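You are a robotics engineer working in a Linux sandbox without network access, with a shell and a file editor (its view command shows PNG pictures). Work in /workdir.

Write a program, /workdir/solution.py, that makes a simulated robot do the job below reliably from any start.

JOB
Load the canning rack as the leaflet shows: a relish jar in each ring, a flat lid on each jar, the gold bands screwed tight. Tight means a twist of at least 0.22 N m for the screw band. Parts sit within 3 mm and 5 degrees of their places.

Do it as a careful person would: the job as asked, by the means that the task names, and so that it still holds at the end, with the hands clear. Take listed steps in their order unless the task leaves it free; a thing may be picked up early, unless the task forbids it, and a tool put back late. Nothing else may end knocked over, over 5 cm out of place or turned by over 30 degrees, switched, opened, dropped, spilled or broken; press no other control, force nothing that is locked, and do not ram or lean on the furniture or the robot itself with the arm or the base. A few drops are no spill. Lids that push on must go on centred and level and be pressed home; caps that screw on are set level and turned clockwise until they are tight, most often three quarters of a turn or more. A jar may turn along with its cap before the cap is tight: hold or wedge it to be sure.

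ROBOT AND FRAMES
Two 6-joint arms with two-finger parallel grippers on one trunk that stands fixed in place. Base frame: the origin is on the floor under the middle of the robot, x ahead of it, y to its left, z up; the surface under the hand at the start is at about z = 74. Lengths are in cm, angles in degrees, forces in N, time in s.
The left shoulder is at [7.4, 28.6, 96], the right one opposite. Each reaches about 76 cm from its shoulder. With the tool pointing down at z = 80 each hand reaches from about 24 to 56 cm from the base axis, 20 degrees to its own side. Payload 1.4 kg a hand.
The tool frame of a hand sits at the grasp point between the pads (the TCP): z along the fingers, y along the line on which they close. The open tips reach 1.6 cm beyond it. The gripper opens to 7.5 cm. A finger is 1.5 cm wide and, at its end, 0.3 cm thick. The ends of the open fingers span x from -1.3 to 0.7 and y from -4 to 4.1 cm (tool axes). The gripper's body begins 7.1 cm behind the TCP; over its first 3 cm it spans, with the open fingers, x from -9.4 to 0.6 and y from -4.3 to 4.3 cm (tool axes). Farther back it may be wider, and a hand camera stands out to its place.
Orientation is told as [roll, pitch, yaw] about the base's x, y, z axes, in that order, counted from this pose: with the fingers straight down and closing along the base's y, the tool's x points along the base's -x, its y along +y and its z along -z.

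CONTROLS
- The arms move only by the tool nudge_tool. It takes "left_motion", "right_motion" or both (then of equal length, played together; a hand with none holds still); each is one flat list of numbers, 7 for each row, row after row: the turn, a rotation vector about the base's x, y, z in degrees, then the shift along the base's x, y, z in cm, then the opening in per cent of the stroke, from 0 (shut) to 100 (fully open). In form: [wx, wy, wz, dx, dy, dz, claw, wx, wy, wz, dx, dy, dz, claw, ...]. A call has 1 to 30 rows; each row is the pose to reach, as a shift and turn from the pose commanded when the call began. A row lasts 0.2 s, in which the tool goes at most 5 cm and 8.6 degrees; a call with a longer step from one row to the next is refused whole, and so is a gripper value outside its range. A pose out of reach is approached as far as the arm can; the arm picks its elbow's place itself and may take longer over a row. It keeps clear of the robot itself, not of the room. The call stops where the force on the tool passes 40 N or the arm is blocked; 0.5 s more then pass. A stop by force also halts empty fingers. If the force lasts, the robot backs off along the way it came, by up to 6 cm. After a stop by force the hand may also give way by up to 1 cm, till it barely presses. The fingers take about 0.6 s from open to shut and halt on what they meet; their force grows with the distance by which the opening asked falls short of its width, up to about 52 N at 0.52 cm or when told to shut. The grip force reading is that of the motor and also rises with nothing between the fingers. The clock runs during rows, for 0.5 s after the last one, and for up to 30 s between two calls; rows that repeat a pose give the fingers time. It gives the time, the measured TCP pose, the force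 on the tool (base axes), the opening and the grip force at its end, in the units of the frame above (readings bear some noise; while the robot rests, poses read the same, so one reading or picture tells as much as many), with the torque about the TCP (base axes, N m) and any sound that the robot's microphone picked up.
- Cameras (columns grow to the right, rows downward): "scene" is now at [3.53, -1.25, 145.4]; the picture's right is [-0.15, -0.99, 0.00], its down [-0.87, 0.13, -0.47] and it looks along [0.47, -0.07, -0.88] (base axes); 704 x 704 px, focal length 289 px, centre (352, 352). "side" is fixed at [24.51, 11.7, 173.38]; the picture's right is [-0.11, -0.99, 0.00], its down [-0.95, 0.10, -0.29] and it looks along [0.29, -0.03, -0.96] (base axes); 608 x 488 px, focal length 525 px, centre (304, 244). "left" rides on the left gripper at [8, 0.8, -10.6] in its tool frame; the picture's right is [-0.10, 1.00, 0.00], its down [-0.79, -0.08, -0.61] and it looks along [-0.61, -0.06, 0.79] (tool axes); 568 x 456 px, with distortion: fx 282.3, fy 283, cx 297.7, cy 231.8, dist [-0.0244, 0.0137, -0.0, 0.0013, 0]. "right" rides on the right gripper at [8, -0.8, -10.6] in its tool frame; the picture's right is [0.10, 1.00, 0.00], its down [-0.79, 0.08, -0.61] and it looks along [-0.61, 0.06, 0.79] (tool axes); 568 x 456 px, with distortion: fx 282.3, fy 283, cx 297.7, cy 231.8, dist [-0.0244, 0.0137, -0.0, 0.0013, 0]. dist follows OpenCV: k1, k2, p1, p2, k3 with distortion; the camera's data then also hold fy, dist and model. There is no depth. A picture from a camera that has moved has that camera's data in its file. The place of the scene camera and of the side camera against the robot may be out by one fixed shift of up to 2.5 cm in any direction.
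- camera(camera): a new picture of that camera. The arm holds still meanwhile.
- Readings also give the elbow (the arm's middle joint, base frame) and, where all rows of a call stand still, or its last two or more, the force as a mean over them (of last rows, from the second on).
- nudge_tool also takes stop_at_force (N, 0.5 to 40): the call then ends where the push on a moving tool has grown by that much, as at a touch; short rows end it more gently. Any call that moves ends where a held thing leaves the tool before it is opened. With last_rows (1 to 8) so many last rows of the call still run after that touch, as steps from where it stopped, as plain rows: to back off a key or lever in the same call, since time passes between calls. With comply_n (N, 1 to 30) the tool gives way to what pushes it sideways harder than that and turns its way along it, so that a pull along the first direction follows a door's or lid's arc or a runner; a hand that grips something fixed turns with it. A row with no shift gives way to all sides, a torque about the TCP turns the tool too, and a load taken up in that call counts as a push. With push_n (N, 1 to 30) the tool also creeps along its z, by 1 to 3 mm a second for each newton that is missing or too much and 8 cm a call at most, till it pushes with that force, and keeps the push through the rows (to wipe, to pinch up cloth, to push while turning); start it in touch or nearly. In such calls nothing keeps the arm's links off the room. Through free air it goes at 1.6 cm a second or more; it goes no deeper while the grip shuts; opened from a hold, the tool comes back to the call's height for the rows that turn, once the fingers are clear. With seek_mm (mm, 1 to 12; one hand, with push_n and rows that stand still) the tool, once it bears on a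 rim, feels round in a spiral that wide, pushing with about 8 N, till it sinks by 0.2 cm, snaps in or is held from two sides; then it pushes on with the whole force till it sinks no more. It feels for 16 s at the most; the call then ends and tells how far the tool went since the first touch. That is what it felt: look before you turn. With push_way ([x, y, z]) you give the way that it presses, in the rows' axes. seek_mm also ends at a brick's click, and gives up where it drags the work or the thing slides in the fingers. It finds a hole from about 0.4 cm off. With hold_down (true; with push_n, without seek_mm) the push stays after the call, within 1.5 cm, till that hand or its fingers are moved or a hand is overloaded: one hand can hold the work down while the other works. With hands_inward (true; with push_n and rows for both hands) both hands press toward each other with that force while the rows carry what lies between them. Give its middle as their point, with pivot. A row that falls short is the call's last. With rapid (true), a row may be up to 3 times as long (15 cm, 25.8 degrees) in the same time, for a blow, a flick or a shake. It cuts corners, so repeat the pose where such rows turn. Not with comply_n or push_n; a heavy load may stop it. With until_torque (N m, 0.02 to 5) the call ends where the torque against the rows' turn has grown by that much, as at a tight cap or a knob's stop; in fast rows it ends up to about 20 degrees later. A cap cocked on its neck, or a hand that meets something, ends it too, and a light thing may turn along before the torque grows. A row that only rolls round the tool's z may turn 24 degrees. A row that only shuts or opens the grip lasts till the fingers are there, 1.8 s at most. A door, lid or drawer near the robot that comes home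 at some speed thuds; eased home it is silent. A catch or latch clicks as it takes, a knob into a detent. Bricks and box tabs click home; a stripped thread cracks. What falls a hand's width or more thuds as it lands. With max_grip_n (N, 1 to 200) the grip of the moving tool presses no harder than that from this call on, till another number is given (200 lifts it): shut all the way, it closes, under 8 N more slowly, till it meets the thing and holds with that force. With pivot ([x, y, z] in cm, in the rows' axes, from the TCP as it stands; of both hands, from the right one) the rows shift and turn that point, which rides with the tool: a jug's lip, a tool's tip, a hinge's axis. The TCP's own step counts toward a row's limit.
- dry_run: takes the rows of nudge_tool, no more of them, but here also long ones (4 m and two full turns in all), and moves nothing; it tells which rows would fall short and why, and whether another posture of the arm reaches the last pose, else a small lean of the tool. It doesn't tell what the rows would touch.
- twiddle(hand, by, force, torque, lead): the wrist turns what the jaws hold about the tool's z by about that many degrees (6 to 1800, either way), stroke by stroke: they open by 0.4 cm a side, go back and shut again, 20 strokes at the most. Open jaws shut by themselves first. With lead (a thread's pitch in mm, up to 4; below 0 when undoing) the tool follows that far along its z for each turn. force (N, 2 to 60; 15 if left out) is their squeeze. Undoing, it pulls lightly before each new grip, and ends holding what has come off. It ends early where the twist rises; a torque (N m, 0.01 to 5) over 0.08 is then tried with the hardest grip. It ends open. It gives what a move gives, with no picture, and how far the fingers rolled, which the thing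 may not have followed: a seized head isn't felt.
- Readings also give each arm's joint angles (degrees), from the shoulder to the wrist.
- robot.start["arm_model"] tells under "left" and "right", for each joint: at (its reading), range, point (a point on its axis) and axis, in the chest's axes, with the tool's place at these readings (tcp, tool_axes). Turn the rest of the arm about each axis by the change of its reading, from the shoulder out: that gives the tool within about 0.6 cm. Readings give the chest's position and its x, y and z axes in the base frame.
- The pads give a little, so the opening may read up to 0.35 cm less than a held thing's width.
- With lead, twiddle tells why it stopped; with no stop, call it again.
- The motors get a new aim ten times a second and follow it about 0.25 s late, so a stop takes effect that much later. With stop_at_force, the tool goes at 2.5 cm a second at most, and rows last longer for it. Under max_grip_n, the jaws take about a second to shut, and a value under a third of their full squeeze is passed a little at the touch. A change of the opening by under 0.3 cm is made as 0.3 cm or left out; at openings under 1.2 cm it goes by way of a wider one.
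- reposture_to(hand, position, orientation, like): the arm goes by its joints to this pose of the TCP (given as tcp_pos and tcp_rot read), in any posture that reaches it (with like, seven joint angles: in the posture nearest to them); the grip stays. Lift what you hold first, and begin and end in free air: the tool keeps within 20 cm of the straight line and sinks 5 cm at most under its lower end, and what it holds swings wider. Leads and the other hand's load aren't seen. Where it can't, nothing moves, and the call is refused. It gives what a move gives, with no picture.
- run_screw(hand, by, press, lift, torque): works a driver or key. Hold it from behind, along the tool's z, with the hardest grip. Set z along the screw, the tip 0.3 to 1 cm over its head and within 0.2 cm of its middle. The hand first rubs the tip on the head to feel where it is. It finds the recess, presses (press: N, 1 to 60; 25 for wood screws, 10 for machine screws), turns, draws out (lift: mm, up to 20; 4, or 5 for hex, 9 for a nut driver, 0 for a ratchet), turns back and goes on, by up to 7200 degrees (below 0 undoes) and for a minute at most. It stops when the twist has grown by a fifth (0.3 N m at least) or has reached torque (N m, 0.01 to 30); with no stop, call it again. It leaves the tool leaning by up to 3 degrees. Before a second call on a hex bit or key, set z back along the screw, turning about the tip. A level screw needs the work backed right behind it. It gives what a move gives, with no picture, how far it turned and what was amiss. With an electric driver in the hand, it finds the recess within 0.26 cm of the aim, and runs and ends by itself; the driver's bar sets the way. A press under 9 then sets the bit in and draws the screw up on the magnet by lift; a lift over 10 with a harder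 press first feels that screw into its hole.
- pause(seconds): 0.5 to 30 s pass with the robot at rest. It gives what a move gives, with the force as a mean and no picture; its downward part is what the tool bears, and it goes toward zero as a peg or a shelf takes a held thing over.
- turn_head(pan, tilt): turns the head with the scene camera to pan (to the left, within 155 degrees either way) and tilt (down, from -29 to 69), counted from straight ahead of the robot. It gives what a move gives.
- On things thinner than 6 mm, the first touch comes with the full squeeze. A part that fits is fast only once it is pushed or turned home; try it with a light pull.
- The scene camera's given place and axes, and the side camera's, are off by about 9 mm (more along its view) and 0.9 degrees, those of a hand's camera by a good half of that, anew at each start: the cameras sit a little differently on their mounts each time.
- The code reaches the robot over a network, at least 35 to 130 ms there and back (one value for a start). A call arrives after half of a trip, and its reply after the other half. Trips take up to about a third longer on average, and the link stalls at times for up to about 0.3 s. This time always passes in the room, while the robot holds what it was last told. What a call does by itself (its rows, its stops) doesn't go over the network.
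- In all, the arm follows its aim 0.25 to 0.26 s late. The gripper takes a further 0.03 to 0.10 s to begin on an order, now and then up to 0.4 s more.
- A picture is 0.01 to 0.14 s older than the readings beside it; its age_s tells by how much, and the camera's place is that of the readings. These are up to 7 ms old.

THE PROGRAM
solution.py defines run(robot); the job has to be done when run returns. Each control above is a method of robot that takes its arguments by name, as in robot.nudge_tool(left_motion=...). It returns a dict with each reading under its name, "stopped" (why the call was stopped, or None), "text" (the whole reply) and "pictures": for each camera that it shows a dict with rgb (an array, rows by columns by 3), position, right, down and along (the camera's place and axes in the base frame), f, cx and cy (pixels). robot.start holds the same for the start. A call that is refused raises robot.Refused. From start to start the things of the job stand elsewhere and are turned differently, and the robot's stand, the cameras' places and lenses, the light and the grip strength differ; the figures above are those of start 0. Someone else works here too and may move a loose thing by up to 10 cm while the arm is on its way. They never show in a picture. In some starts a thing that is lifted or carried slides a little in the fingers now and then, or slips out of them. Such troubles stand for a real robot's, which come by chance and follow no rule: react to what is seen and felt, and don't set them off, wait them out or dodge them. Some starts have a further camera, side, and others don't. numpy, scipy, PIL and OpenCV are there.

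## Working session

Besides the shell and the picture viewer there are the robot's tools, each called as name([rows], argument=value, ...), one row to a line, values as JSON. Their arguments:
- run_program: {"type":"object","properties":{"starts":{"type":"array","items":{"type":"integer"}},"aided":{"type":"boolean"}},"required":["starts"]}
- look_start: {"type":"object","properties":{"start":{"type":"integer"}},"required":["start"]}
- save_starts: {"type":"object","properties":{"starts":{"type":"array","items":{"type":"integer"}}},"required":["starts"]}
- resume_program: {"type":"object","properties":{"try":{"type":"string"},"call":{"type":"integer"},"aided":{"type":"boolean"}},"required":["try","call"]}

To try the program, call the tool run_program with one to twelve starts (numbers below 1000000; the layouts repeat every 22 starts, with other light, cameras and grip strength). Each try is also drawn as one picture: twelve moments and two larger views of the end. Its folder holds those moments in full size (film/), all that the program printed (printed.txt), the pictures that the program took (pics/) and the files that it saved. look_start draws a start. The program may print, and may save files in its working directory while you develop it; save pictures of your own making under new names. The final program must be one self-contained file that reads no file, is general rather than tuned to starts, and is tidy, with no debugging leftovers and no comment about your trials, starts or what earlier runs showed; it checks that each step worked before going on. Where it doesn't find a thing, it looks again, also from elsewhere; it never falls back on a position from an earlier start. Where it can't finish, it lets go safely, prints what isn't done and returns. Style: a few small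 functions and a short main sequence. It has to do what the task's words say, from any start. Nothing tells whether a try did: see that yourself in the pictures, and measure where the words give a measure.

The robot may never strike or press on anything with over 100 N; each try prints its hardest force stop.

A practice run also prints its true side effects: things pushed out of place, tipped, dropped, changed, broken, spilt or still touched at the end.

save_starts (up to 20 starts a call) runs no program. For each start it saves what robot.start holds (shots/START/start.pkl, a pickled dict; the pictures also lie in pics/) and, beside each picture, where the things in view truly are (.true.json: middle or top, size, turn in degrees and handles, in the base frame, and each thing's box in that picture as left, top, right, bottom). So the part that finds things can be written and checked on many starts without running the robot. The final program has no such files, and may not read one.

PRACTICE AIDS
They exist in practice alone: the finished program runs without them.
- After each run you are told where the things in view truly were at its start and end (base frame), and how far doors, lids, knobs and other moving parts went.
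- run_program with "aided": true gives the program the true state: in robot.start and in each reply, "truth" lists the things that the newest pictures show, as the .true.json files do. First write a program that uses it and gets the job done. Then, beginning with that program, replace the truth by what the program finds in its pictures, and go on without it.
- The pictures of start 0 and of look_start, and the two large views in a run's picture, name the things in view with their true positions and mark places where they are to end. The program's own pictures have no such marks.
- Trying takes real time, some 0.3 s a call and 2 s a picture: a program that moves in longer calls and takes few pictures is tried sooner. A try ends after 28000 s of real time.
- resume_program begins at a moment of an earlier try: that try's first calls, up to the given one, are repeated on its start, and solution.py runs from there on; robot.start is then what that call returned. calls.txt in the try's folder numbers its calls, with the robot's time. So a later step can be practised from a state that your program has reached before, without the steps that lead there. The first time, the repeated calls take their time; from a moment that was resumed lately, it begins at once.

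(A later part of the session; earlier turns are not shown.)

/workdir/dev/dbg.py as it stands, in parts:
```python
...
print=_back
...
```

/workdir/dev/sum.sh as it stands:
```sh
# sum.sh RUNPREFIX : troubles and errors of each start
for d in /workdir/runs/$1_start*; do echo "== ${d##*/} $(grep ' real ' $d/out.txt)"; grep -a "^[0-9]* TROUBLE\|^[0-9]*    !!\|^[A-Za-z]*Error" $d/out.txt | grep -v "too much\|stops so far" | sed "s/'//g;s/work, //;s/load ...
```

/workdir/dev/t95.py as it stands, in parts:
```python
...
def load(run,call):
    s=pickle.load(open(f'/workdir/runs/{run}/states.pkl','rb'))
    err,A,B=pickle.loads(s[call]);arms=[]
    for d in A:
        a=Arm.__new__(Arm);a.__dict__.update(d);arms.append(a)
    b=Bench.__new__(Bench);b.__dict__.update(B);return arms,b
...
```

run_program(starts=[220,221,202,203,204,206,208,209,211,213,214,215], aided=true)

```text
start 220: the program ran to its end; ended at 1452 s after 676 calls; force stops 0; side effects: none; picture: runs/050_start220/film.png
truly, at the start (base frame, cm): canning rack middle [57.5, 0.4, 76.6], turned -138.0 degrees; relish jar middle [54.5, 22.4, 77.9], turned 130.0 degrees; flat lid middle [29.4, -5.8, 76.4], turned -131.0 degrees; relish jar middle [65.8, 25.9, 77.9], turned 83.0 degrees; flat lid middle [23.8, -12.3, 76.4], turned -131.0 degrees; relish jar middle [38.2, 7.5, 77.9], turned -98.0 degrees; flat lid middle [35.7, -11.3, 76.4], turned -131.0 degrees; relish jar middle [76.9, 13.0, 77.9], turned -154.0 degrees; flat lid middle [30.1, -17.8, 76.4], turned -131.0 degrees; screw band middle [48.0, -18.1, 74.7], turned 134.0 degrees; screw band middle [33.1, -27.4, 74.7], turned -138.0 degrees; screw band middle [55.4, -31.4, 74.7], turned -160.0 degrees; screw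 band middle [41.8, -33.6, 74.7], turned 142.0 degrees; peg board middle [29.7, -11.8, 75.1], turned -131.0 degrees; white pizza box lid flap middle [21.6, -31.4, 74.1], turned to 0.0 degrees (shut 90.0, open 0.0); white pizza box lid middle [14.1, -38.9, 74.1], turned to 0.0 degrees (shut 90.0, open 0.0)
truly, at the end (base frame, cm): canning rack middle [59.6, 0.8, 76.6], turned -138.0 degrees; relish jar middle [60.0, 7.7, 78.7], turned -64.0 degrees; flat lid middle [52.8, 1.2, 82.6], turned 152.0 degrees; relish jar middle [59.2, -6.0, 78.7], turned -156.0 degrees; flat lid middle [59.2, -6.0, 82.6], turned 80.0 degrees; relish jar middle [66.4, 0.6, 78.7], turned 90.0 degrees; flat lid middle [66.4, 0.5, 82.6], turned 146.0 degrees; relish jar middle [52.7, 1.2, 78.7], turned -11.0 degrees; flat lid middle [60.0, 7.7, 82.6], turned 148.0 degrees; screw band middle [66.4, 0.6, 82.2], turned -14.0 degrees; screw band middle [59.2, -6.0, 82.2], turned 92.0 degrees; screw band middle [60.0, 7.7, 82.2], turned 34.0 degrees; screw band middle [52.7, 1.2, 82.2], turned -24.0 degrees; white pizza box lid flap middle [21.6, -31.4, 74.1], turned to 0.0 degrees (shut 90.0, open 0.0); white pizza box lid middle [14.1, -38.9, 74.1], turned to 0.0 degrees (shut 90.0, open 0.0); white pizza box right lid wing middle [21.4, -45.8, 74.1], turned to 0.0 degrees (shut 90.0, open 0.0)
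truly, parts that move: white pizza box lid flap turns from 90 (shut) to 0 (open) degrees: 0 at the start, 0 to 0 on the way, 0 at the end; white pizza box lid turns from 90 (shut) to 0 (open) degrees: 0 at the start, 0 to 0 on the way, 0 at the end; white pizza box right lid wing turns from 90 (shut) to 0 (open) degrees: 0 at the start, 0 to 0 on the way, 0 at the end; white pizza box left lid wing turns from 90 (shut) to 0 (open) degrees: 0 at the start, 0 to 0 on the way, 0 at the end

start 221: the program ran to its end; ended at 1621 s after 791 calls; force stops 0; side effects: none; picture: runs/050_start221/film.png
truly, at the start (base frame, cm): canning rack middle [39.0, 12.0, 76.6], turned -88.0 degrees; relish jar middle [42.5, 43.0, 77.9], turned 112.0 degrees; flat lid middle [25.9, -9.6, 76.4], turned -101.0 degrees; relish jar middle [54.9, 44.2, 77.9], turned -173.0 degrees; flat lid middle [24.3, -18.1, 76.4], turned -101.0 degrees; relish jar middle [32.6, 30.0, 77.9], turned 137.0 degrees; flat lid middle [34.1, -11.1, 76.4], turned -101.0 degrees; relish jar middle [53.8, 31.5, 77.9], turned 34.0 degrees; flat lid middle [32.5, -19.6, 76.4], turned -101.0 degrees; screw band middle [43.0, -9.0, 74.7], turned -90.0 degrees; screw band middle [46.6, -17.3, 74.7], turned -85.0 degrees; screw band middle [54.9, -6.8, 74.7], turned 86.0 degrees; screw band middle [63.6, -14.1, 74.7], turned 141.0 degrees; peg board middle [29.2, -14.6, 75.1], turned -101.0 degrees; white pizza box lid flap middle [37.5, -31.9, 74.1], turned to 0.0 degrees (shut 90.0, open 0.0); white pizza box left lid wing middle [27.4, -42.2, 74.1], turned to 0.0 degrees (shut 90.0, open 0.0)
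truly, at the end (base frame, cm): canning rack middle [39.0, 12.0, 76.6], turned -88.0 degrees; relish jar middle [34.2, 16.6, 78.7], turned 127.0 degrees; flat lid middle [34.3, 7.1, 82.6], turned 131.0 degrees; relish jar middle [43.7, 16.9, 78.7], turned -105.0 degrees; flat lid middle [43.7, 16.9, 82.6], turned 178.0 degrees; relish jar middle [43.9, 7.4, 78.7], turned -61.0 degrees; flat lid middle [43.8, 7.4, 82.6], turned 177.0 degrees; relish jar middle [34.3, 7.2, 78.7], turned 122.0 degrees; flat lid middle [34.2, 16.6, 82.6], turned 153.0 degrees; screw band middle [43.9, 7.4, 82.2], turned 65.0 degrees; screw band middle [43.7, 16.9, 82.2], turned 81.0 degrees; screw band middle [34.3, 7.2, 82.2], turned -101.0 degrees; screw band middle [34.2, 16.6, 82.2], turned -84.0 degrees; white pizza box left lid wing middle [27.4, -42.2, 74.1], turned to 0.0 degrees (shut 90.0, open 0.0); white pizza box lid flap middle [37.5, -31.9, 74.1], turned to 0.0 degrees (shut 90.0, open 0.0); white pizza box lid middle [37.5, -42.5, 74.1], turned to 0.0 degrees (shut 90.0, open 0.0)
truly, parts that move: white pizza box lid flap turns from 90 (shut) to 0 (open) degrees: 0 at the start, 0 to 0 on the way, 0 at the end; white pizza box left lid wing turns from 90 (shut) to 0 (open) degrees: 0 at the start, 0 to 0 on the way, 0 at the end; white pizza box lid turns from 90 (shut) to 0 (open) degrees: 0 at the start, 0 to 0 on the way, 0 at the end; white pizza box right lid wing turns from 90 (shut) to 0 (open) degrees: 0 at the start, 0 to 0 on the way, 0 at the end

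start 202: the program ran to its end; ended at 1165 s after 549 calls; force stops 0; side effects: none; picture: runs/050_start202/film.png
truly, at the start (base frame, cm): canning rack middle [37.7, 10.4, 76.6], turned -90.0 degrees; relish jar middle [32.1, 40.4, 77.9], turned -46.0 degrees; flat lid middle [22.9, -9.5, 76.4], turned -90.0 degrees; relish jar middle [35.7, 31.0, 77.9], turned -83.0 degrees; flat lid middle [22.9, -18.1, 76.4], turned -90.0 degrees; relish jar middle [50.3, 32.8, 77.9], turned -65.0 degrees; flat lid middle [31.3, -9.5, 76.4], turned -90.0 degrees; relish jar middle [56.2, 19.6, 77.9], turned 17.0 degrees; flat lid middle [31.3, -18.1, 76.4], turned -90.0 degrees; screw band middle [41.7, -7.8, 74.7], turned -89.0 degrees; screw band middle [55.2, 3.5, 74.7], turned -53.0 degrees; screw band middle [52.4, -6.4, 74.7], turned -158.0 degrees; screw band middle [65.8, -22.9, 74.7], turned -11.0 degrees; peg board middle [27.1, -13.8, 75.1], turned -90.0 degrees; white pizza box lid flap middle [37.5, -31.9, 74.1], turned to 0.0 degrees (shut 90.0, open 0.0); white pizza box left lid wing middle [27.4, -42.2, 74.1], turned to 0.0 degrees (shut 90.0, open 0.0)
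truly, at the end (base frame, cm): canning rack middle [37.8, 10.4, 76.6], turned -90.0 degrees; relish jar middle [32.9, 5.8, 78.7], turned -48.0 degrees; flat lid middle [32.9, 15.2, 82.6], turned 166.0 degrees; relish jar middle [42.7, 15.3, 78.7], turned 4.0 degrees; flat lid middle [32.8, 5.8, 82.6], turned 170.0 degrees; relish jar middle [33.0, 15.2, 78.7], turned 12.0 degrees; flat lid middle [42.4, 5.5, 82.6], turned 168.0 degrees; relish jar middle [42.4, 5.6, 78.7], turned -175.0 degrees; flat lid middle [42.7, 15.3, 82.6], turned 140.0 degrees; screw band middle [42.4, 5.6, 82.2], turned 56.0 degrees; screw band middle [33.0, 15.2, 82.2], turned 104.0 degrees; screw band middle [42.7, 15.3, 82.2], turned -72.0 degrees; screw band middle [32.9, 5.8, 82.2], turned 148.0 degrees; white pizza box left lid wing middle [27.4, -42.2, 74.1], turned to 0.0 degrees (shut 90.0, open 0.0); white pizza box lid flap middle [37.5, -31.9, 74.1], turned to 0.0 degrees (shut 90.0, open 0.0); white pizza box lid middle [37.5, -42.5, 74.1], turned to 0.0 degrees (shut 90.0, open 0.0)
truly, parts that move: white pizza box lid flap turns from 90 (shut) to 0 (open) degrees: 0 at the start, 0 to 0 on the way, 0 at the end; white pizza box left lid wing turns from 90 (shut) to 0 (open) degrees: 0 at the start, 0 to 0 on the way, 0 at the end; white pizza box lid turns from 90 (shut) to 0 (open) degrees: 0 at the start, 0 to 0 on the way, 0 at the end; white pizza box right lid wing turns from 90 (shut) to 0 (open) degrees: 0 at the start, 0 to 0 on the way, 0 at the end

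start 203: the program ran to its end; ended at 1484 s after 704 calls; force stops 0; side effects: none; picture: runs/050_start203/film.png
truly, at the start (base frame, cm): canning rack middle [55.1, -1.9, 76.6], turned -142.0 degrees; relish jar middle [44.0, 12.4, 77.9], turned -40.0 degrees; flat lid middle [26.8, -7.0, 76.4], turned -137.0 degrees; relish jar middle [66.1, 16.7, 77.9], turned -57.0 degrees; flat lid middle [20.5, -12.9, 76.4], turned -137.0 degrees; relish jar middle [67.7, 29.3, 77.9], turned 27.0 degrees; flat lid middle [32.5, -13.2, 76.4], turned -137.0 degrees; relish jar middle [76.0, 12.0, 77.9], turned 73.0 degrees; flat lid middle [26.2, -19.0, 76.4], turned -137.0 degrees; screw band middle [38.5, -42.3, 74.7], turned 130.0 degrees; screw band middle [34.3, 2.9, 74.7], turned 80.0 degrees; screw band middle [59.1, -36.2, 74.7], turned 106.0 degrees; screw band middle [47.9, -25.3, 74.7], turned 113.0 degrees; peg board middle [26.5, -13.0, 75.1], turned -137.0 degrees; white pizza box lid flap middle [21.6, -31.4, 74.1], turned to 0.0 degrees (shut 90.0, open 0.0); white pizza box lid middle [14.1, -38.9, 74.1], turned to 0.0 degrees (shut 90.0, open 0.0)
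truly, at the end (base frame, cm): canning rack middle [55.3, -1.4, 76.6], turned -141.0 degrees; relish jar middle [62.1, -2.1, 78.7], turned 91.0 degrees; flat lid middle [62.0, -2.0, 82.6], turned -30.0 degrees; relish jar middle [54.6, -8.2, 78.7], turned -7.0 degrees; flat lid middle [48.5, -0.8, 82.6], turned 60.0 degrees; relish jar middle [56.1, 5.4, 78.7], turned 152.0 degrees; flat lid middle [54.6, -8.2, 82.6], turned -26.0 degrees; relish jar middle [48.6, -0.8, 78.7], turned 165.0 degrees; flat lid middle [56.1, 5.4, 82.6], turned 124.0 degrees; screw band middle [54.6, -8.2, 82.2], turned -166.0 degrees; screw band middle [56.1, 5.4, 82.2], turned -140.0 degrees; screw band middle [62.1, -2.1, 82.2], turned -151.0 degrees; screw band middle [48.6, -0.8, 82.2], turned -148.0 degrees; white pizza box lid flap middle [21.6, -31.4, 74.1], turned to 0.0 degrees (shut 90.0, open 0.0); white pizza box right lid wing middle [21.4, -45.8, 74.1], turned to 0.0 degrees (shut 90.0, open 0.0); white pizza box lid middle [14.1, -38.9, 74.1], turned to 0.0 degrees (shut 90.0, open 0.0)
truly, parts that move: white pizza box lid flap turns from 90 (shut) to 0 (open) degrees: 0 at the start, 0 to 0 on the way, 0 at the end; white pizza box lid turns from 90 (shut) to 0 (open) degrees: 0 at the start, 0 to 0 on the way, 0 at the end; white pizza box right lid wing turns from 90 (shut) to 0 (open) degrees: 0 at the start, 0 to 0 on the way, 0 at the end

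start 204: the program ran to its end; ended at 1349 s after 669 calls; force stops 0; side effects: none; picture: runs/050_start204/film.png
truly, at the start (base frame, cm): canning rack middle [47.6, -1.7, 76.6], turned -121.0 degrees; relish jar middle [60.5, 25.1, 77.9], turned -138.0 degrees; flat lid middle [24.7, -10.3, 76.4], turned -137.0 degrees; relish jar middle [69.2, -7.7, 77.9], turned 34.0 degrees; flat lid middle [18.5, -16.2, 76.4], turned -137.0 degrees; relish jar middle [61.2, 13.2, 77.9], turned -50.0 degrees; flat lid middle [30.5, -16.4, 76.4], turned -137.0 degrees; relish jar middle [75.1, 9.0, 77.9], turned 69.0 degrees; flat lid middle [24.2, -22.3, 76.4], turned -137.0 degrees; screw band middle [42.7, -25.7, 74.7], turned -125.0 degrees; screw band middle [28.2, -31.2, 74.7], turned -142.0 degrees; screw band middle [61.3, -15.7, 74.7], turned -48.0 degrees; screw band middle [43.4, -45.6, 74.7], turned -112.0 degrees; peg board middle [24.5, -16.3, 75.1], turned -137.0 degrees; white pizza box lid flap middle [18.1, -35.0, 74.1], turned to 0.0 degrees (shut 90.0, open 0.0); white pizza box lid middle [10.6, -42.5, 74.1], turned to 0.0 degrees (shut 90.0, open 0.0)
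truly, at the end (base frame, cm): canning rack middle [47.6, -1.7, 76.6], turned -121.0 degrees; relish jar middle [49.2, -8.3, 78.7], turned 66.0 degrees; flat lid middle [49.2, -8.4, 82.6], turned 80.0 degrees; relish jar middle [45.9, 4.8, 78.7], turned 163.0 degrees; flat lid middle [41.1, -3.4, 82.6], turned 169.0 degrees; relish jar middle [54.1, 0.1, 78.7], turned 114.0 degrees; flat lid middle [54.1, 0.1, 82.6], turned 120.0 degrees; relish jar middle [41.1, -3.5, 78.7], turned -128.0 degrees; flat lid middle [45.8, 4.8, 82.6], turned 145.0 degrees; screw band middle [49.2, -8.3, 82.2], turned 52.0 degrees; screw band middle [45.9, 4.8, 82.2], turned 71.0 degrees; screw band middle [54.1, 0.1, 82.2], turned 100.0 degrees; screw band middle [41.1, -3.5, 82.2], turned 102.0 degrees; white pizza box lid flap middle [18.1, -35.0, 74.1], turned to 0.0 degrees (shut 90.0, open 0.0); white pizza box lid middle [10.6, -42.5, 74.1], turned to 0.0 degrees (shut 90.0, open 0.0); white pizza box right lid wing middle [17.9, -49.4, 74.1], turned to 0.0 degrees (shut 90.0, open 0.0)
truly, parts that move: white pizza box lid flap turns from 90 (shut) to 0 (open) degrees: 0 at the start, 0 to 0 on the way, 0 at the end; white pizza box lid turns from 90 (shut) to 0 (open) degrees: 0 at the start, 0 to 0 on the way, 0 at the end; white pizza box right lid wing turns from 90 (shut) to 0 (open) degrees: 0 at the start, 0 to 0 on the way, 0 at the end; white pizza box left lid wing turns from 90 (shut) to 0 (open) degrees: 0 at the start, 0 to 0 on the way, 0 at the end

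start 206: the program ran to its end; ended at 1650 s after 792 calls; force stops 0; side effects: none; picture: runs/050_start206/film.png
truly, at the start (base frame, cm): canning rack middle [50.1, 5.1, 76.6], turned -136.0 degrees; relish jar middle [54.7, 26.6, 77.9], turned -68.0 degrees; flat lid middle [26.8, 0.4, 76.4], turned -129.0 degrees; relish jar middle [40.7, 18.5, 77.9], turned 144.0 degrees; flat lid middle [21.4, -6.2, 76.4], turned -129.0 degrees; relish jar middle [65.4, 21.8, 77.9], turned -50.0 degrees; flat lid middle [33.3, -4.9, 76.4], turned -129.0 degrees; relish jar middle [76.1, 24.9, 77.9], turned 40.0 degrees; flat lid middle [27.9, -11.6, 76.4], turned -129.0 degrees; screw band middle [38.4, -22.8, 74.7], turned -48.0 degrees; screw band middle [59.3, -9.5, 74.7], turned -12.0 degrees; screw band middle [34.1, -34.0, 74.7], turned -119.0 degrees; screw band middle [46.7, -16.2, 74.7], turned 20.0 degrees; white pizza box lid flap middle [21.6, -24.4, 74.1], turned to 0.0 degrees (shut 90.0, open 0.0); peg board middle [27.3, -5.6, 75.1], turned -129.0 degrees; white pizza box lid middle [14.1, -31.9, 74.1], turned to 0.0 degrees (shut 90.0, open 0.0)
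truly, at the end (base frame, cm): canning rack middle [51.4, 4.6, 76.6], turned -136.0 degrees; relish jar middle [58.4, 4.5, 78.7], turned 90.0 degrees; flat lid middle [51.4, -2.1, 82.6], turned 70.0 degrees; relish jar middle [51.4, -2.0, 78.7], turned -47.0 degrees; flat lid middle [44.5, 4.8, 82.6], turned 144.0 degrees; relish jar middle [51.5, 11.5, 78.7], turned 120.0 degrees; flat lid middle [58.3, 4.5, 82.6], turned 129.0 degrees; relish jar middle [44.5, 4.8, 78.7], turned 95.0 degrees; flat lid middle [51.5, 11.5, 82.6], turned 155.0 degrees; screw band middle [51.4, -2.0, 82.2], turned 114.0 degrees; screw band middle [44.5, 4.8, 82.2], turned 72.0 degrees; screw band middle [51.5, 11.5, 82.2], turned 100.0 degrees; screw band middle [58.4, 4.5, 82.2], turned 175.0 degrees; white pizza box right lid wing middle [21.5, -38.8, 74.1], turned to 0.0 degrees (shut 90.0, open 0.0); white pizza box lid flap middle [21.6, -24.4, 74.1], turned to 0.0 degrees (shut 90.0, open 0.0); white pizza box lid middle [14.1, -31.9, 74.1], turned to 0.0 degrees (shut 90.0, open 0.0)
truly, parts that move: white pizza box lid flap turns from 90 (shut) to 0 (open) degrees: 0 at the start, 0 to 0 on the way, 0 at the end; white pizza box lid turns from 90 (shut) to 0 (open) degrees: 0 at the start, 0 to 0 on the way, 0 at the end; white pizza box right lid wing turns from 90 (shut) to 0 (open) degrees: 0 at the start, 0 to 0 on the way, 0 at the end; white pizza box left lid wing turns from 90 (shut) to 0 (open) degrees: 0 at the start, 0 to 0 on the way, 0 at the end

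start 208: the program ran to its end; ended at 1520 s after 728 calls; force stops 0; side effects: none; picture: runs/050_start208/film.png
truly, at the start (base frame, cm): canning rack middle [54.2, 3.5, 76.6], turned -144.0 degrees; relish jar middle [59.6, 31.1, 77.9], turned 160.0 degrees; flat lid middle [29.1, 0.0, 76.4], turned -143.0 degrees; relish jar middle [69.1, 26.8, 77.9], turned 153.0 degrees; flat lid middle [22.3, -5.2, 76.4], turned -143.0 degrees; relish jar middle [75.6, 14.1, 77.9], turned -43.0 degrees; flat lid middle [34.2, -6.7, 76.4], turned -143.0 degrees; relish jar middle [79.6, 23.7, 77.9], turned 77.0 degrees; flat lid middle [27.4, -11.9, 76.4], turned -143.0 degrees; screw band middle [37.3, 14.6, 74.7], turned -32.0 degrees; screw band middle [40.4, -15.0, 74.7], turned 121.0 degrees; screw band middle [49.8, -19.7, 74.7], turned -132.0 degrees; screw band middle [33.2, -20.9, 74.7], turned 59.0 degrees; peg board middle [28.2, -5.9, 75.1], turned -143.0 degrees; white pizza box lid flap middle [21.6, -24.4, 74.1], turned to 0.0 degrees (shut 90.0, open 0.0); white pizza box lid middle [14.1, -31.9, 74.1], turned to 0.0 degrees (shut 90.0, open 0.0)
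truly, at the end (base frame, cm): canning rack middle [53.8, 4.3, 76.6], turned -140.0 degrees; relish jar middle [60.5, 3.6, 78.7], turned -74.0 degrees; flat lid middle [54.2, 11.0, 82.6], turned 68.0 degrees; relish jar middle [53.3, -2.4, 78.7], turned -57.0 degrees; flat lid middle [46.9, 5.1, 82.6], turned 163.0 degrees; relish jar middle [54.2, 11.1, 78.7], turned 139.0 degrees; flat lid middle [53.3, -2.4, 82.6], turned 14.0 degrees; relish jar middle [46.9, 5.1, 78.7], turned -120.0 degrees; flat lid middle [60.5, 3.5, 82.6], turned 43.0 degrees; screw band middle [54.2, 11.1, 82.2], turned 58.0 degrees; screw band middle [60.5, 3.6, 82.2], turned -166.0 degrees; screw band middle [53.3, -2.4, 82.2], turned -42.0 degrees; screw band middle [46.9, 5.1, 82.2], turned 167.0 degrees; white pizza box right lid wing middle [21.5, -38.8, 74.1], turned to 0.0 degrees (shut 90.0, open 0.0); white pizza box lid flap middle [21.6, -24.4, 74.1], turned to 0.0 degrees (shut 90.0, open 0.0); white pizza box lid middle [14.1, -31.9, 74.1], turned to 0.0 degrees (shut 90.0, open 0.0)
truly, parts that move: white pizza box lid flap turns from 90 (shut) to 0 (open) degrees: 0 at the start, 0 to 0 on the way, 0 at the end; white pizza box lid turns from 90 (shut) to 0 (open) degrees: 0 at the start, 0 to 0 on the way, 0 at the end; white pizza box right lid wing turns from 90 (shut) to 0 (open) degrees: 0 at the start, 0 to 0 on the way, 0 at the end; white pizza box left lid wing turns from 90 (shut) to 0 (open) degrees: 0 at the start, 0 to 0 on the way, 0 at the end

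start 209: the program ran to its end; ended at 1607 s after 807 calls; force stops 0; side effects: none; picture: runs/050_start209/film.png
truly, at the start (base frame, cm): canning rack middle [50.5, -0.2, 76.6], turned -129.0 degrees; relish jar middle [58.3, 22.0, 77.9], turned -29.0 degrees; flat lid middle [25.3, -9.7, 76.4], turned -130.0 degrees; relish jar middle [66.5, 30.1, 77.9], turned -27.0 degrees; flat lid middle [19.8, -16.3, 76.4], turned -130.0 degrees; relish jar middle [73.5, 4.1, 77.9], turned 15.0 degrees; flat lid middle [31.8, -15.1, 76.4], turned -130.0 degrees; relish jar middle [69.0, 17.7, 77.9], turned 118.0 degrees; flat lid middle [26.3, -21.7, 76.4], turned -130.0 degrees; screw band middle [47.3, -25.9, 74.7], turned -48.0 degrees; screw band middle [40.4, -20.7, 74.7], turned -119.0 degrees; screw band middle [52.0, -40.6, 74.7], turned 105.0 degrees; screw band middle [36.0, -38.7, 74.7], turned -5.0 degrees; peg board middle [25.8, -15.7, 75.1], turned -130.0 degrees; white pizza box lid flap middle [21.6, -31.4, 74.1], turned to 0.0 degrees (shut 90.0, open 0.0); white pizza box lid middle [14.1, -38.9, 74.1], turned to 0.0 degrees (shut 90.0, open 0.0)
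truly, at the end (base frame, cm): canning rack middle [47.3, -1.3, 76.6], turned -115.0 degrees; relish jar middle [53.8, 1.1, 78.7], turned 172.0 degrees; flat lid middle [49.5, -7.7, 82.6], turned 8.0 degrees; relish jar middle [44.9, 5.0, 78.7], turned 102.0 degrees; flat lid middle [40.8, -3.6, 82.6], turned 110.0 degrees; relish jar middle [40.8, -3.7, 78.7], turned -157.0 degrees; flat lid middle [53.8, 1.1, 82.6], turned 158.0 degrees; relish jar middle [49.5, -7.7, 78.7], turned -121.0 degrees; flat lid middle [44.9, 5.0, 82.6], turned -178.0 degrees; screw band middle [49.5, -7.7, 82.2], turned 65.0 degrees; screw band middle [53.8, 1.1, 82.2], turned 62.0 degrees; screw band middle [44.9, 5.0, 82.2], turned -57.0 degrees; screw band middle [40.8, -3.7, 82.2], turned 177.0 degrees; white pizza box lid flap middle [21.6, -31.4, 74.1], turned to 0.0 degrees (shut 90.0, open 0.0); white pizza box lid middle [14.1, -38.9, 74.1], turned to 0.0 degrees (shut 90.0, open 0.0); white pizza box right lid wing middle [21.4, -45.8, 74.1], turned to 0.0 degrees (shut 90.0, open 0.0)
truly, parts that move: white pizza box lid flap turns from 90 (shut) to 0 (open) degrees: 0 at the start, 0 to 0 on the way, 0 at the end; white pizza box lid turns from 90 (shut) to 0 (open) degrees: 0 at the start, 0 to 0 on the way, 0 at the end; white pizza box right lid wing turns from 90 (shut) to 0 (open) degrees: 0 at the start, 0 to 0 on the way, 0 at the end; white pizza box left lid wing turns from 90 (shut) to 0 (open) degrees: 0 at the start, 0 to 0 on the way, 0 at the end

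start 211: the program ran to its end; ended at 1233 s after 620 calls; force stops 0; side effects: none; picture: runs/050_start211/film.png
truly, at the start (base frame, cm): canning rack middle [37.3, 7.5, 76.6], turned -3.0 degrees; relish jar middle [33.6, 42.1, 77.9], turned -47.0 degrees; flat lid middle [25.0, -11.2, 76.4], turned -97.0 degrees; relish jar middle [35.4, 26.9, 77.9], turned 15.0 degrees; flat lid middle [23.9, -19.7, 76.4], turned -97.0 degrees; relish jar middle [44.4, 25.9, 77.9], turned -9.0 degrees; flat lid middle [33.3, -12.2, 76.4], turned -97.0 degrees; relish jar middle [53.5, 30.3, 77.9], turned -89.0 degrees; flat lid middle [32.3, -20.7, 76.4], turned -97.0 degrees; screw band middle [46.7, -10.7, 74.7], turned -89.0 degrees; screw band middle [56.9, -3.8, 74.7], turned -152.0 degrees; screw band middle [62.7, -19.0, 74.7], turned 149.0 degrees; screw band middle [48.9, -21.2, 74.7], turned 138.0 degrees; peg board middle [28.6, -16.0, 75.1], turned -97.0 degrees; white pizza box lid flap middle [37.5, -31.9, 74.1], turned to 0.0 degrees (shut 90.0, open 0.0); white pizza box left lid wing middle [27.4, -42.2, 74.1], turned to 0.0 degrees (shut 90.0, open 0.0)
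truly, at the end (base frame, cm): canning rack middle [37.3, 7.6, 76.6], turned -3.0 degrees; relish jar middle [42.2, 12.2, 78.7], turned -2.0 degrees; flat lid middle [42.2, 12.2, 82.6], turned 160.0 degrees; relish jar middle [32.4, 2.9, 78.7], turned 62.0 degrees; flat lid middle [32.6, 12.5, 82.6], turned -120.0 degrees; relish jar middle [32.6, 12.5, 78.7], turned 173.0 degrees; flat lid middle [41.9, 2.6, 82.6], turned 167.0 degrees; relish jar middle [41.9, 2.6, 78.7], turned 65.0 degrees; flat lid middle [32.3, 2.8, 82.6], turned 105.0 degrees; screw band middle [41.9, 2.6, 82.2], turned 83.0 degrees; screw band middle [32.6, 12.5, 82.2], turned 80.0 degrees; screw band middle [32.4, 2.9, 82.2], turned -87.0 degrees; screw band middle [42.2, 12.2, 82.2], turned -82.0 degrees; white pizza box left lid wing middle [27.4, -42.2, 74.1], turned to 0.0 degrees (shut 90.0, open 0.0); white pizza box lid flap middle [37.5, -31.9, 74.1], turned to 0.0 degrees (shut 90.0, open 0.0); white pizza box lid middle [37.5, -42.5, 74.1], turned to 0.0 degrees (shut 90.0, open 0.0)
truly, parts that move: white pizza box lid flap turns from 90 (shut) to 0 (open) degrees: 0 at the start, 0 to 0 on the way, 0 at the end; white pizza box left lid wing turns from 90 (shut) to 0 (open) degrees: 0 at the start, 0 to 0 on the way, 0 at the end; white pizza box lid turns from 90 (shut) to 0 (open) degrees: 0 at the start, 0 to 0 on the way, 0 at the end; white pizza box right lid wing turns from 90 (shut) to 0 (open) degrees: 0 at the start, 0 to 0 on the way, 0 at the end

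start 213: the program ran to its end; ended at 1384 s after 671 calls; force stops 0; side effects: none; picture: runs/050_start213/film.png
truly, at the start (base frame, cm): canning rack middle [44.5, -5.8, 76.6], turned 135.0 degrees; relish jar middle [48.8, 15.0, 77.9], turned -169.0 degrees; flat lid middle [28.5, -15.7, 76.4], turned -139.0 degrees; relish jar middle [63.0, 9.3, 77.9], turned -37.0 degrees; flat lid middle [22.1, -21.4, 76.4], turned -139.0 degrees; relish jar middle [71.3, -5.4, 77.9], turned -28.0 degrees; flat lid middle [34.1, -22.0, 76.4], turned -139.0 degrees; relish jar middle [73.5, 15.6, 77.9], turned 18.0 degrees; flat lid middle [27.6, -27.7, 76.4], turned -139.0 degrees; screw band middle [40.3, -29.7, 74.7], turned 32.0 degrees; screw band middle [35.3, -37.5, 74.7], turned 152.0 degrees; screw band middle [50.9, -26.8, 74.7], turned -45.0 degrees; screw band middle [46.8, -38.9, 74.7], turned 131.0 degrees; peg board middle [28.1, -21.7, 75.1], turned -139.0 degrees; white pizza box lid flap middle [18.1, -35.0, 74.1], turned to 0.0 degrees (shut 90.0, open 0.0); white pizza box lid middle [10.6, -42.5, 74.1], turned to 0.0 degrees (shut 90.0, open 0.0)
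truly, at the end (base frame, cm): canning rack middle [44.5, -5.2, 76.6], turned 136.0 degrees; relish jar middle [51.2, -5.1, 78.7], turned 0.0 degrees; flat lid middle [44.5, 1.5, 82.6], turned 32.0 degrees; relish jar middle [44.5, 1.5, 78.7], turned 81.0 degrees; flat lid middle [37.8, -5.5, 82.6], turned 42.0 degrees; relish jar middle [44.5, -12.0, 78.7], turned 86.0 degrees; flat lid middle [51.2, -5.1, 82.6], turned 91.0 degrees; relish jar middle [37.8, -5.4, 78.7], turned 76.0 degrees; flat lid middle [44.5, -12.0, 82.6], turned 1.0 degrees; screw band middle [44.5, 1.5, 82.2], turned 161.0 degrees; screw band middle [51.2, -5.1, 82.2], turned -28.0 degrees; screw band middle [37.8, -5.4, 82.2], turned 44.0 degrees; screw band middle [44.5, -12.0, 82.2], turned -29.0 degrees; white pizza box lid flap middle [18.1, -35.0, 74.1], turned to 0.0 degrees (shut 90.0, open 0.0); peg board middle [28.1, -21.7, 75.1], turned -139.0 degrees; white pizza box lid middle [10.6, -42.5, 74.1], turned to 0.0 degrees (shut 90.0, open 0.0)
truly, parts that move: white pizza box lid flap turns from 90 (shut) to 0 (open) degrees: 0 at the start, 0 to 0 on the way, 0 at the end; white pizza box lid turns from 90 (shut) to 0 (open) degrees: 0 at the start, 0 to 0 on the way, 0 at the end; white pizza box right lid wing turns from 90 (shut) to 0 (open) degrees: 0 at the start, 0 to 0 on the way, 0 at the end; white pizza box left lid wing turns from 90 (shut) to 0 (open) degrees: 0 at the start, 0 to 0 on the way, 0 at the end

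start 214: the program ran to its end; ended at 385 s after 161 calls; force stops 0; side effects: none; picture: runs/050_start214/film.png
truly, at the start (base frame, cm): canning rack middle [55.6, -2.4, 76.6], turned -59.0 degrees; relish jar middle [64.5, 19.5, 77.9], turned 166.0 degrees; flat lid middle [29.8, -4.5, 76.4], turned -138.0 degrees; relish jar middle [76.6, 7.7, 77.9], turned 174.0 degrees; flat lid middle [23.4, -10.2, 76.4], turned -138.0 degrees; relish jar middle [78.7, 18.8, 77.9], turned 58.0 degrees; flat lid middle [35.4, -10.7, 76.4], turned -138.0 degrees; relish jar middle [57.4, 28.0, 77.9], turned 166.0 degrees; flat lid middle [29.0, -16.5, 76.4], turned -138.0 degrees; screw band middle [38.3, -39.3, 74.7], turned -28.0 degrees; screw band middle [36.5, -26.3, 74.7], turned -104.0 degrees; screw band middle [50.7, -26.5, 74.7], turned 43.0 degrees; screw band middle [43.8, -19.4, 74.7], turned -46.0 degrees; peg board middle [29.4, -10.5, 75.1], turned -138.0 degrees; white pizza box lid flap middle [21.6, -31.4, 74.1], turned to 0.0 degrees (shut 90.0, open 0.0); white pizza box lid middle [14.1, -38.9, 74.1], turned to 0.0 degrees (shut 90.0, open 0.0)
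truly, at the end (base frame, cm): canning rack middle [55.6, -2.4, 76.6], turned -59.0 degrees; relish jar middle [57.4, 4.1, 78.7], turned 150.0 degrees; flat lid middle [29.8, -4.5, 76.4], turned -138.0 degrees; relish jar middle [82.2, 6.4, 77.0], turned -101.0 degrees; flat lid middle [23.4, -10.2, 76.4], turned -138.0 degrees; relish jar middle [48.9, -0.8, 78.7], turned 21.0 degrees; flat lid middle [35.4, -10.7, 76.4], turned -138.0 degrees; relish jar middle [62.2, -4.2, 78.7], turned 137.0 degrees; flat lid middle [29.0, -16.5, 76.4], turned -138.0 degrees; screw band middle [38.3, -39.3, 74.7], turned -28.0 degrees; screw band middle [36.5, -26.3, 74.7], turned -104.0 degrees; screw band middle [50.7, -26.5, 74.7], turned 43.0 degrees; screw band middle [43.8, -19.4, 74.7], turned -46.0 degrees; white pizza box lid flap middle [21.6, -31.4, 74.1], turned to 0.0 degrees (shut 90.0, open 0.0); white pizza box lid middle [14.1, -38.9, 74.1], turned to 0.0 degrees (shut 90.0, open 0.0); white pizza box right lid wing middle [21.4, -45.8, 74.1], turned to 0.0 degrees (shut 90.0, open 0.0)
truly, parts that move: white pizza box lid flap turns from 90 (shut) to 0 (open) degrees: 0 at the start, 0 to 0 on the way, 0 at the end; white pizza box lid turns from 90 (shut) to 0 (open) degrees: 0 at the start, 0 to 0 on the way, 0 at the end; white pizza box right lid wing turns from 90 (shut) to 0 (open) degrees: 0 at the start, 0 to 0 on the way, 0 at the end

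start 215: the program ran to its end; ended at 1494 s after 714 calls; force stops 0; side effects: none; picture: runs/050_start215/film.png
truly, at the start (base frame, cm): canning rack middle [48.4, 1.1, 76.6], turned -135.0 degrees; relish jar middle [50.0, 24.1, 77.9], turned 87.0 degrees; flat lid middle [25.0, -4.1, 76.4], turned -135.0 degrees; relish jar middle [60.5, 27.9, 77.9], turned -68.0 degrees; flat lid middle [18.9, -10.2, 76.4], turned -135.0 degrees; relish jar middle [72.1, 3.7, 77.9], turned -169.0 degrees; flat lid middle [30.9, -10.1, 76.4], turned -135.0 degrees; relish jar middle [61.8, 14.7, 77.9], turned -38.0 degrees; flat lid middle [24.8, -16.2, 76.4], turned -135.0 degrees; screw band middle [34.6, -21.0, 74.7], turned -145.0 degrees; screw band middle [50.7, -20.3, 74.7], turned -9.0 degrees; screw band middle [44.0, -27.5, 74.7], turned -177.0 degrees; screw band middle [33.5, -32.3, 74.7], turned -33.0 degrees; peg board middle [24.9, -10.2, 75.1], turned -135.0 degrees; white pizza box lid flap middle [18.1, -27.9, 74.1], turned to 0.0 degrees (shut 90.0, open 0.0); white pizza box lid middle [10.6, -35.4, 74.1], turned to 0.0 degrees (shut 90.0, open 0.0)
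truly, at the end (base frame, cm): canning rack middle [49.1, 1.2, 76.6], turned -131.0 degrees; relish jar middle [49.4, -5.4, 78.7], turned -169.0 degrees; flat lid middle [49.4, -5.4, 82.6], turned 14.0 degrees; relish jar middle [48.6, 7.7, 78.7], turned 123.0 degrees; flat lid middle [42.2, 0.7, 82.6], turned 166.0 degrees; relish jar middle [42.2, 0.8, 78.7], turned 19.0 degrees; flat lid middle [55.8, 1.6, 82.6], turned 88.0 degrees; relish jar middle [55.7, 1.6, 78.7], turned 97.0 degrees; flat lid middle [48.5, 7.7, 82.6], turned 173.0 degrees; screw band middle [55.7, 1.6, 82.2], turned -10.0 degrees; screw band middle [48.6, 7.7, 82.2], turned -147.0 degrees; screw band middle [49.4, -5.4, 82.2], turned -59.0 degrees; screw band middle [42.2, 0.8, 82.2], turned -156.0 degrees; white pizza box lid flap middle [18.1, -27.9, 74.1], turned to 0.0 degrees (shut 90.0, open 0.0); white pizza box right lid wing middle [17.9, -42.3, 74.1], turned to 0.0 degrees (shut 90.0, open 0.0); white pizza box lid middle [10.6, -35.4, 74.1], turned to 0.0 degrees (shut 90.0, open 0.0)
truly, parts that move: white pizza box lid flap turns from 90 (shut) to 0 (open) degrees: 0 at the start, 0 to 0 on the way, 0 at the end; white pizza box lid turns from 90 (shut) to 0 (open) degrees: 0 at the start, 0 to 0 on the way, 0 at the end; white pizza box right lid wing turns from 90 (shut) to 0 (open) degrees: 0 at the start, 0 to 0 on the way, 0 at the end
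```

```bash
cd /workdir; sh dev/sum.sh 050 130 | head -70; cat > dev/t97.py <<'E'
import sys,re,glob,numpy as np
for f in sorted(glob.glob(f'/workdir/runs/{sys.argv[1]}_*/out.txt')):
    T=open(f,errors='ignore').read()
    print(f.split('/')[-2],[round(float(np.linalg.norm(np.array(x.split(),float))),2) for x in re.findall(r' END \d \d  jar \[(.*?)\]',T)],[b.count('felt') for b in T.split('NEXT ')[1:] if b.startswith('band')],T.count('SLIDE'))
E
python3 dev/t97.py 050
```

```text
== 050_start202 549 real 1514
== 050_start203 704 real 1809
53 TROUBLE the jar is not where it was @ [find_again]
== 050_start204 669 real 1640
== 050_start206 792 real 1944
279 TROUBLE something holds the right hand back @ [seat_band, start_band, line_up, lower, settle]
316 TROUBLE the band is not where it should be @ [pick_up, refit]
== 050_start208 728 real 1849
== 050_start209 807 real 1805
228 TROUBLE the lid does not lie on its jar @ [seat_lid, centre_lid]
297 TROUBLE the lid does not lie on its jar @ [recover, mend_ring, centre_lid]
== 050_start211 620 real 1509
65 TROUBLE the jar is not where it was @ [find_again]
== 050_start213 671 real 1730
== 050_start214 161 real 598
76 TROUBLE the left hand has no proper hold (width 0.0 cm) @ [pick_up, grasp, shut]
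121 TROUBLE no hand can get at a jar @ [next_move]
130 TROUBLE no hand can get at a jar @ [next_move]
136 TROUBLE no hand can get at a jar @ [next_move]
142 TROUBLE no hand can get at a jar @ [next_move]
148 TROUBLE no hand can get at a jar @ [next_move]
154 TROUBLE no hand can get at a jar @ [next_move]
160 TROUBLE no hand can get at a jar @ [next_move]
== 050_start215 714 real 1805
== 050_start220 676 real 1738
== 050_start221 791 real 1966
305 TROUBLE the lid has slid under the band @ [seat_band, start_band]
372 TROUBLE the lid does not lie on its jar @ [recover, mend_ring, centre_lid]
434 TROUBLE the lid has slid under the band @ [seat_band, start_band]
469 TROUBLE the band is not where it should be @ [pick_up, refit]
050_start202 [0.03, 0.22, 0.18, 0.17] [2, 1, 1, 3] 0
050_start203 [0.12, 0.11, 0.08, 0.08] [2, 1, 10, 1] 2
050_start204 [0.08, 0.17, 0.06, 0.17] [3, 2, 1, 1] 0
050_start206 [0.14, 0.16, 0.2, 0.24] [1, 0, 0, 7, 2, 1] 3
050_start208 [0.2, 0.27, 0.09, 0.11] [1, 1, 1, 8] 3
050_start209 [0.1, 0.17, 0.12, 0.17] [1, 1, 3, 3] 1
050_start211 [0.14, 0.22, 0.22, 0.08] [1, 1, 1, 1] 0
050_start213 [0.1, 0.13, 0.06, 0.13] [1, 1, 1, 1] 3
050_start214 [0.15, 0.16, 0.17] [] 0
050_start215 [0.24, 0.17, 0.22, 0.16] [3, 9, 8, 1] 2
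050_start220 [0.16, 0.16, 0.07, 0.16] [1, 8, 1, 1] 2
050_start221 [0.14, 0.17, 0.04, 0.1] [1, 1, 7, 7, 0, 1, 4] 0
```

```bash
cd /workdir; sed 's/ rack \[.*//; s/  */ /g; s/\[ /[/g; s/ \]/]/g' runs/050_start214/out.txt | cut -c1-150 | tail -62
```

```text
85 RECOVERED [0, 0, 1, 1]
85 STEP [0, 0, 1, 1]
85 NEXT jar [77.9 17.59 74.] lN p68 h-10 c6.8 ring 1
88 note#23 j(79,18)1.0 [2, 4, 4]
88 plan lN p68 h1 c8.1 -> None
90 fit#24 jar moved [0.41 0.06 -0.23] s0.48 err [0.98 -0.82 -0.24] t0
95 shut w4.93 trim[0.1 0.06 0.2]
96 SETDOWN [58. 25. 74.] -5.492324557127438
107 STEP [0, 0, 1, 1]
107 NEXT jar [58. 25. 74.] l p20 h-5 c0.0 ring 0
110 note#25 j(59,25)0.9 [2, 4, 4]
110 plan l p20 h-6 c0.0 -> l p20 h-35 c3.7
112 fit#26 jar moved [-0.02 -0.03 -0.04] s0.60 err [0.62 -0.59 -0.03] t0
114 shut w5.76 trim[0. 0. 0.]
117 sight#27 True err [0.46 -0.58 0.03] -1.2
117 over: held [1.19 -0.06 5.29] target-ring [0. 0. 0.]
118 low jar [-0.14 -0.04 3.8] y21 t0
121 SEATED jar [-0.14 -0.04 0.] y21 t0
121 STEP [1, 0, 1, 1]
121 TROUBLE no hand can get at a jar @ ['work', 'load_next', 'next_move']
128 sight#28 True err [0.4 -0.34 -0.05] -1.0
128 rings [1, 0, 1, 1] [0.65 0.27 0.3] [0.12 0.21 0.06] [0.52 0.26 0.2] [0.55 0.42 0.29]
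130 note#29 j(80,6)2.1 l(30,-18)1.5 l(31,-6)1.6 l(36,-12)1.5 l(25,-12)1.8 b(37,-27)1.2 b(39,-40)1.1 b(51,-27)0.9 b(44,-20)1.0 [1, 4, 4]
130 RECOVERED [1, 0, 1, 1]
130 STEP [1, 0, 1, 1]
130 TROUBLE no hand can get at a jar @ ['work', 'load_next', 'next_move']
134 sight#30 True err [0.42 -0.32 -0.06] -1.0
134 rings [1, 0, 1, 1] [0.65 0.26 0.31] [0.12 0.2 0.06] [0.52 0.2 0.2] [0.56 0.41 0.29]
136 note#31 j(80,6)2.2 l(30,-18)1.5 l(31,-6)1.6 l(36,-12)1.5 l(25,-12)1.8 b(37,-27)1.2 b(39,-40)1.1 b(51,-27)0.9 b(44,-20)1.0 [1, 4, 4]
136 RECOVERED [1, 0, 1, 1]
136 STEP [1, 0, 1, 1]
136 TROUBLE no hand can get at a jar @ ['work', 'load_next', 'next_move']
140 sight#32 True err [0.43 -0.36 -0.06] -1.0
140 rings [1, 0, 1, 1] [0.65 0.29 0.31] [0.12 0.23 0.07] [0.51 0.2 0.19] [0.55 0.41 0.29]
142 note#33 j(80,6)2.2 l(30,-18)1.5 l(31,-6)1.6 l(36,-12)1.5 l(25,-12)1.8 b(37,-27)1.2 b(39,-40)1.1 b(51,-27)0.9 b(44,-20)1.0 [1, 4, 4]
142 RECOVERED [1, 0, 1, 1]
142 STEP [1, 0, 1, 1]
142 TROUBLE no hand can get at a jar @ ['work', 'load_next', 'next_move']
146 sight#34 True err [0.41 -0.35 -0.05] -1.0
146 rings [1, 0, 1, 1] [0.67 0.26 0.31] [0.13 0.19 0.07] [0.53 0.19 0.21] [0.56 0.38 0.28]
148 note#35 j(80,6)2.2 l(30,-18)1.5 l(31,-6)1.6 l(36,-12)1.5 l(25,-12)1.8 b(37,-27)1.2 b(39,-40)1.1 b(51,-27)0.9 b(44,-20)1.0 [1, 4, 4]
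148 RECOVERED [1, 0, 1, 1]
148 STEP [1, 0, 1, 1]
148 TROUBLE no hand can get at a jar @ ['work', 'load_next', 'next_move']
152 sight#36 True err [0.41 -0.34 -0.07] -1.0
152 rings [1, 0, 1, 1] [0.65 0.26 0.3] [0.12 0.21 0.07] [0.52 0.2 0.2] [0.55 0.39 0.28]
154 note#37 j(80,6)2.2 l(30,-18)1.5 l(31,-6)1.6 l(36,-12)1.5 l(25,-12)1.8 b(39,-40)1.1 b(37,-27)1.2 b(51,-27)0.9 b(44,-20)1.0 [1, 4, 4]
154 RECOVERED [1, 0, 1, 1]
154 STEP [1, 0, 1, 1]
154 TROUBLE no hand can get at a jar @ ['work', 'load_next', 'next_move']
158 sight#38 True err [0.39 -0.36 -0.07] -1.0
158 rings [1, 0, 1, 1] [0.66 0.27 0.3] [0.13 0.2 0.07] [0.53 0.18 0.2] [0.55 0.4 0.27]
160 note#39 j(80,6)2.0 l(30,-18)1.5 l(31,-6)1.6 l(36,-12)1.5 l(25,-12)1.8 b(37,-27)1.2 b(39,-40)1.1 b(51,-27)0.9 b(44,-20)1.0 [1, 4, 4]
160 RECOVERED [1, 0, 1, 1]
160 STEP [1, 0, 1, 1]
160 TROUBLE no hand can get at a jar @ ['work', 'load_next', 'next_move']
160 GAVEUP too much trouble
161 END 0 1 jar [-0.14 -0.04 0.] y21 t0
161 END 1 0 
161 END 2 1 jar [0.04 -0.16 0.] y137 t0
161 END 3 1 jar [0.16 -0.06 0.] y150 t0
161 real 598
```

```bash
cd /workdir; sed 's/ rack \[.*//; s/  */ /g; s/\[ /[/g; s/ \]/]/g' runs/050_start214/out.txt | cut -c1-170 | grep -a "^\(2[89]\|[5-8][0-9]\) " | head -40; grep -a "^ *\(6[89]\|7[0-7]\)\b" runs/050_start214/calls.txt | cut -c1-250
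```

```text
28 bench [56.04 -2.85 74.8] 120 head [2.74 0. 0.] (array([55.6, -2.4, 74.8]), -59.0)
28 STEP [0, 0, 0, 0]
29 note#12 j(57,27)1.4 j(64,18)1.3 j(76,7)1.1 j(78,18)1.4 l(30,-18)1.5 l(31,-6)1.6 l(36,-12)1.5 l(25,-12)1.8 b(37,-27)1.2 b(39,-40)1.1 b(51,-27)0.9 b(44,-20)1.0 [4, 4, 4]
29 NEXT jar [57.2 26.57 74.] l p45 h-4 c1.2 ring 2
50 SEATED jar [0.04 -0.16 0.] y137 t0
50 STEP [0, 0, 1, 0]
50 NEXT jar [64.84 18.86 74.] l p35 h-11 c0.8 ring 3
53 note#16 j(65,19)0.9 j(79,18)0.7 [3, 4, 4]
53 plan l p35 h-10 c0.8 -> l p35 h-27 c4.4
55 fit#17 jar moved [-0.08 -0.24 -0.06] s0.54 err [0.66 -0.68 -0.07] t0
58 shut w5.83 trim[0.1 0.02 0.03]
61 sight#18 True err [0.53 -0.63 -0.] -1.1
61 over: held [2.4 -0.06 4.72] target-ring [0. 0. 0.]
63 low jar [-0.04 -0.06 3.6] y150 t0
66 SEATED jar [0.16 -0.06 0.] y150 t0
66 STEP [0, 0, 1, 1]
66 NEXT jar [76.08 6.71 74.] lN p68 h-18 c7.5 ring 0
69 note#19 j(77,7)0.8 [2, 4, 4]
69 plan lN p68 h-18 c8.1 -> None
71 fit#20 jar moved [0.34 -0.07 -0.07] s0.40 err [0.94 -0.61 -0.08] t0
72 lag [-0.58 0.22 -1.59] None {'speed': 4, 'rest': 2}
76 TROUBLE the left hand has no proper hold (width 0.0 cm) @ ['work', 'load_next', 'pick_up', 'grasp', 'shut']
83 sight#21 True err [0.39 -0.36 -0.04] -1.0
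83 rings [0, 0, 1, 1] [0.11 0.1 0.03] [0.13 0.21 0.07] [0.53 0.26 0.19] [0.58 0.4 0.28]
85 note#22 j(78,18)1.4 j(80,6)2.2 l(30,-18)1.5 l(31,-6)1.6 l(36,-12)1.5 l(25,-12)1.8 b(37,-27)1.2 b(39,-40)1.1 b(51,-27)0.9 b(44,-20)1.0 [2, 4, 4]
85 RECOVERED [0, 0, 1, 1]
85 STEP [0, 0, 1, 1]
85 NEXT jar [77.9 17.59 74.] lN p68 h-10 c6.8 ring 1
88 note#23 j(79,18)1.0 [2, 4, 4]
88 plan lN p68 h1 c8.1 -> None
68 148.6 s nudge_tool
69 148.8 s camera
70 154.1 s nudge_tool
71 154.3 s camera
72 157.5 s nudge_tool
73 158.5 s nudge_tool
74 159.6 s nudge_tool
75 160.6 s nudge_tool
76 162.9 s nudge_tool
77 163.9 s nudge_tool
```

```bash
cd /workdir/dev; ls ../runs/050_start214/; python3 ov.py full 050_start214 19 20 22 29 2>&1 | tail -3; cat > t98.py <<'E'
import pickle,sys,numpy as np
np.set_printoptions(precision=2,suppress=True,linewidth=200)
L=pickle.load(open('/workdir/runs/050_start214/lags.pkl','rb'));print(type(L),len(L),L[0] if isinstance(L,list) else list(L)[:3])
E
python3 t98.py; grep -n "lags\|LAGS" dbg.py; sed -n 1,20p ../src/d_arm.py; sed -n 165,185p ../src/d_arm.py
```

```text
calls.txt
film
film.png
lags.pkl
log.pkl
out.txt
pics
printed.txt
solution.py
states.pkl
<class 'list'> 85 ('left', None, array([ 25.,  34., 101.]), array([-0.08, -0.03, -0.1 ]), array([0., 0., 0., 0., 0., 0.]), {'speed': 18}, [0.0, -0.2, -1.7])
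25:    pickle.dump(LOG,open('log.pkl','wb'));pickle.dump(STATE.get('lags'),open('lags.pkl','wb'))
99:    m=a.pose[0]-a.goal[0];STATE.setdefault('lags',[]).append((a.name,a.load and a.load[0],a.goal[0],m,a.trim.copy(),k,a.reply[a.name+'_wrist_force']))


# ---------------------------------------------------------------- the arms

class Trouble(Exception):
    """A step did not go as planned."""


def chain(corners, gap):
    """Points at most gap apart along a polyline."""
    corners = np.array(corners, float)
    return np.vstack([np.linspace(a, b, int(np.linalg.norm(b - a) / gap) + 1, endpoint=False)
                      for a, b in zip(corners, corners[1:])] + [corners[-1:]])


@functools.lru_cache
def hand_balls(claw):
    """Balls (x, y, z, radius) in the tool's frame that outline the hand."""
    x, z = chain([(0.7, -6.6), (0.65, 1.5), (-0.4, 1.5), (-1.5, 0), (-3, -2), (-4.3, -3.3), (-8.6, -5), (-8.6, -6.6)], 1).T
    inner = np.full_like(x, claw * 0.0375)
            if np.linalg.norm(self.trim[:3]) > most:
                raise Trouble(f"something holds the {self.name} hand back")
            self.send([self.lead(self.aimed[0] + step[:3], rot(step[3:]) @ self.aimed[1])] * 2)

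    def reaches(self, points, axes, claw=100):
        """How many cm the arm has to spare at these poses, also from the robot's body and the other, parked, hand."""
        joints, _ = inverse(self.side, points, axes)
        plain, plain_axes = forward(self.side, joints)
        true, true_axes = forward(self.side, joints, self.error)
        points, axes, balls = points + plain - true, plain_axes @ true_axes.transpose(0, 2, 1) @ axes, hand_balls(claw)
        joints, slack = inverse(self.side, points, axes)
        centres = points[:, None] + balls[:, :3] @ axes.transpose(0, 2, 1)
        body = np.minimum((centres[..., ::2] - LEDGE).max(2), span(centres, self.shoulder) - 8.5) - balls[:, 3]
        other = span(points - 10 * axes[..., 2], PARK * [1, -self.side, 1]) - 17
        return np.min([slack - 0.3, (LIMITS - abs(joints[:, 2:])).min(1) / 4, 2 * body.min(1), other], axis=0)


def calibrate(arms, centre):
    """Fits the errors of the arms to their sightings of the rack; returns its centre, its turn and each misfit."""
    def misfits(values):
        rows = []
```

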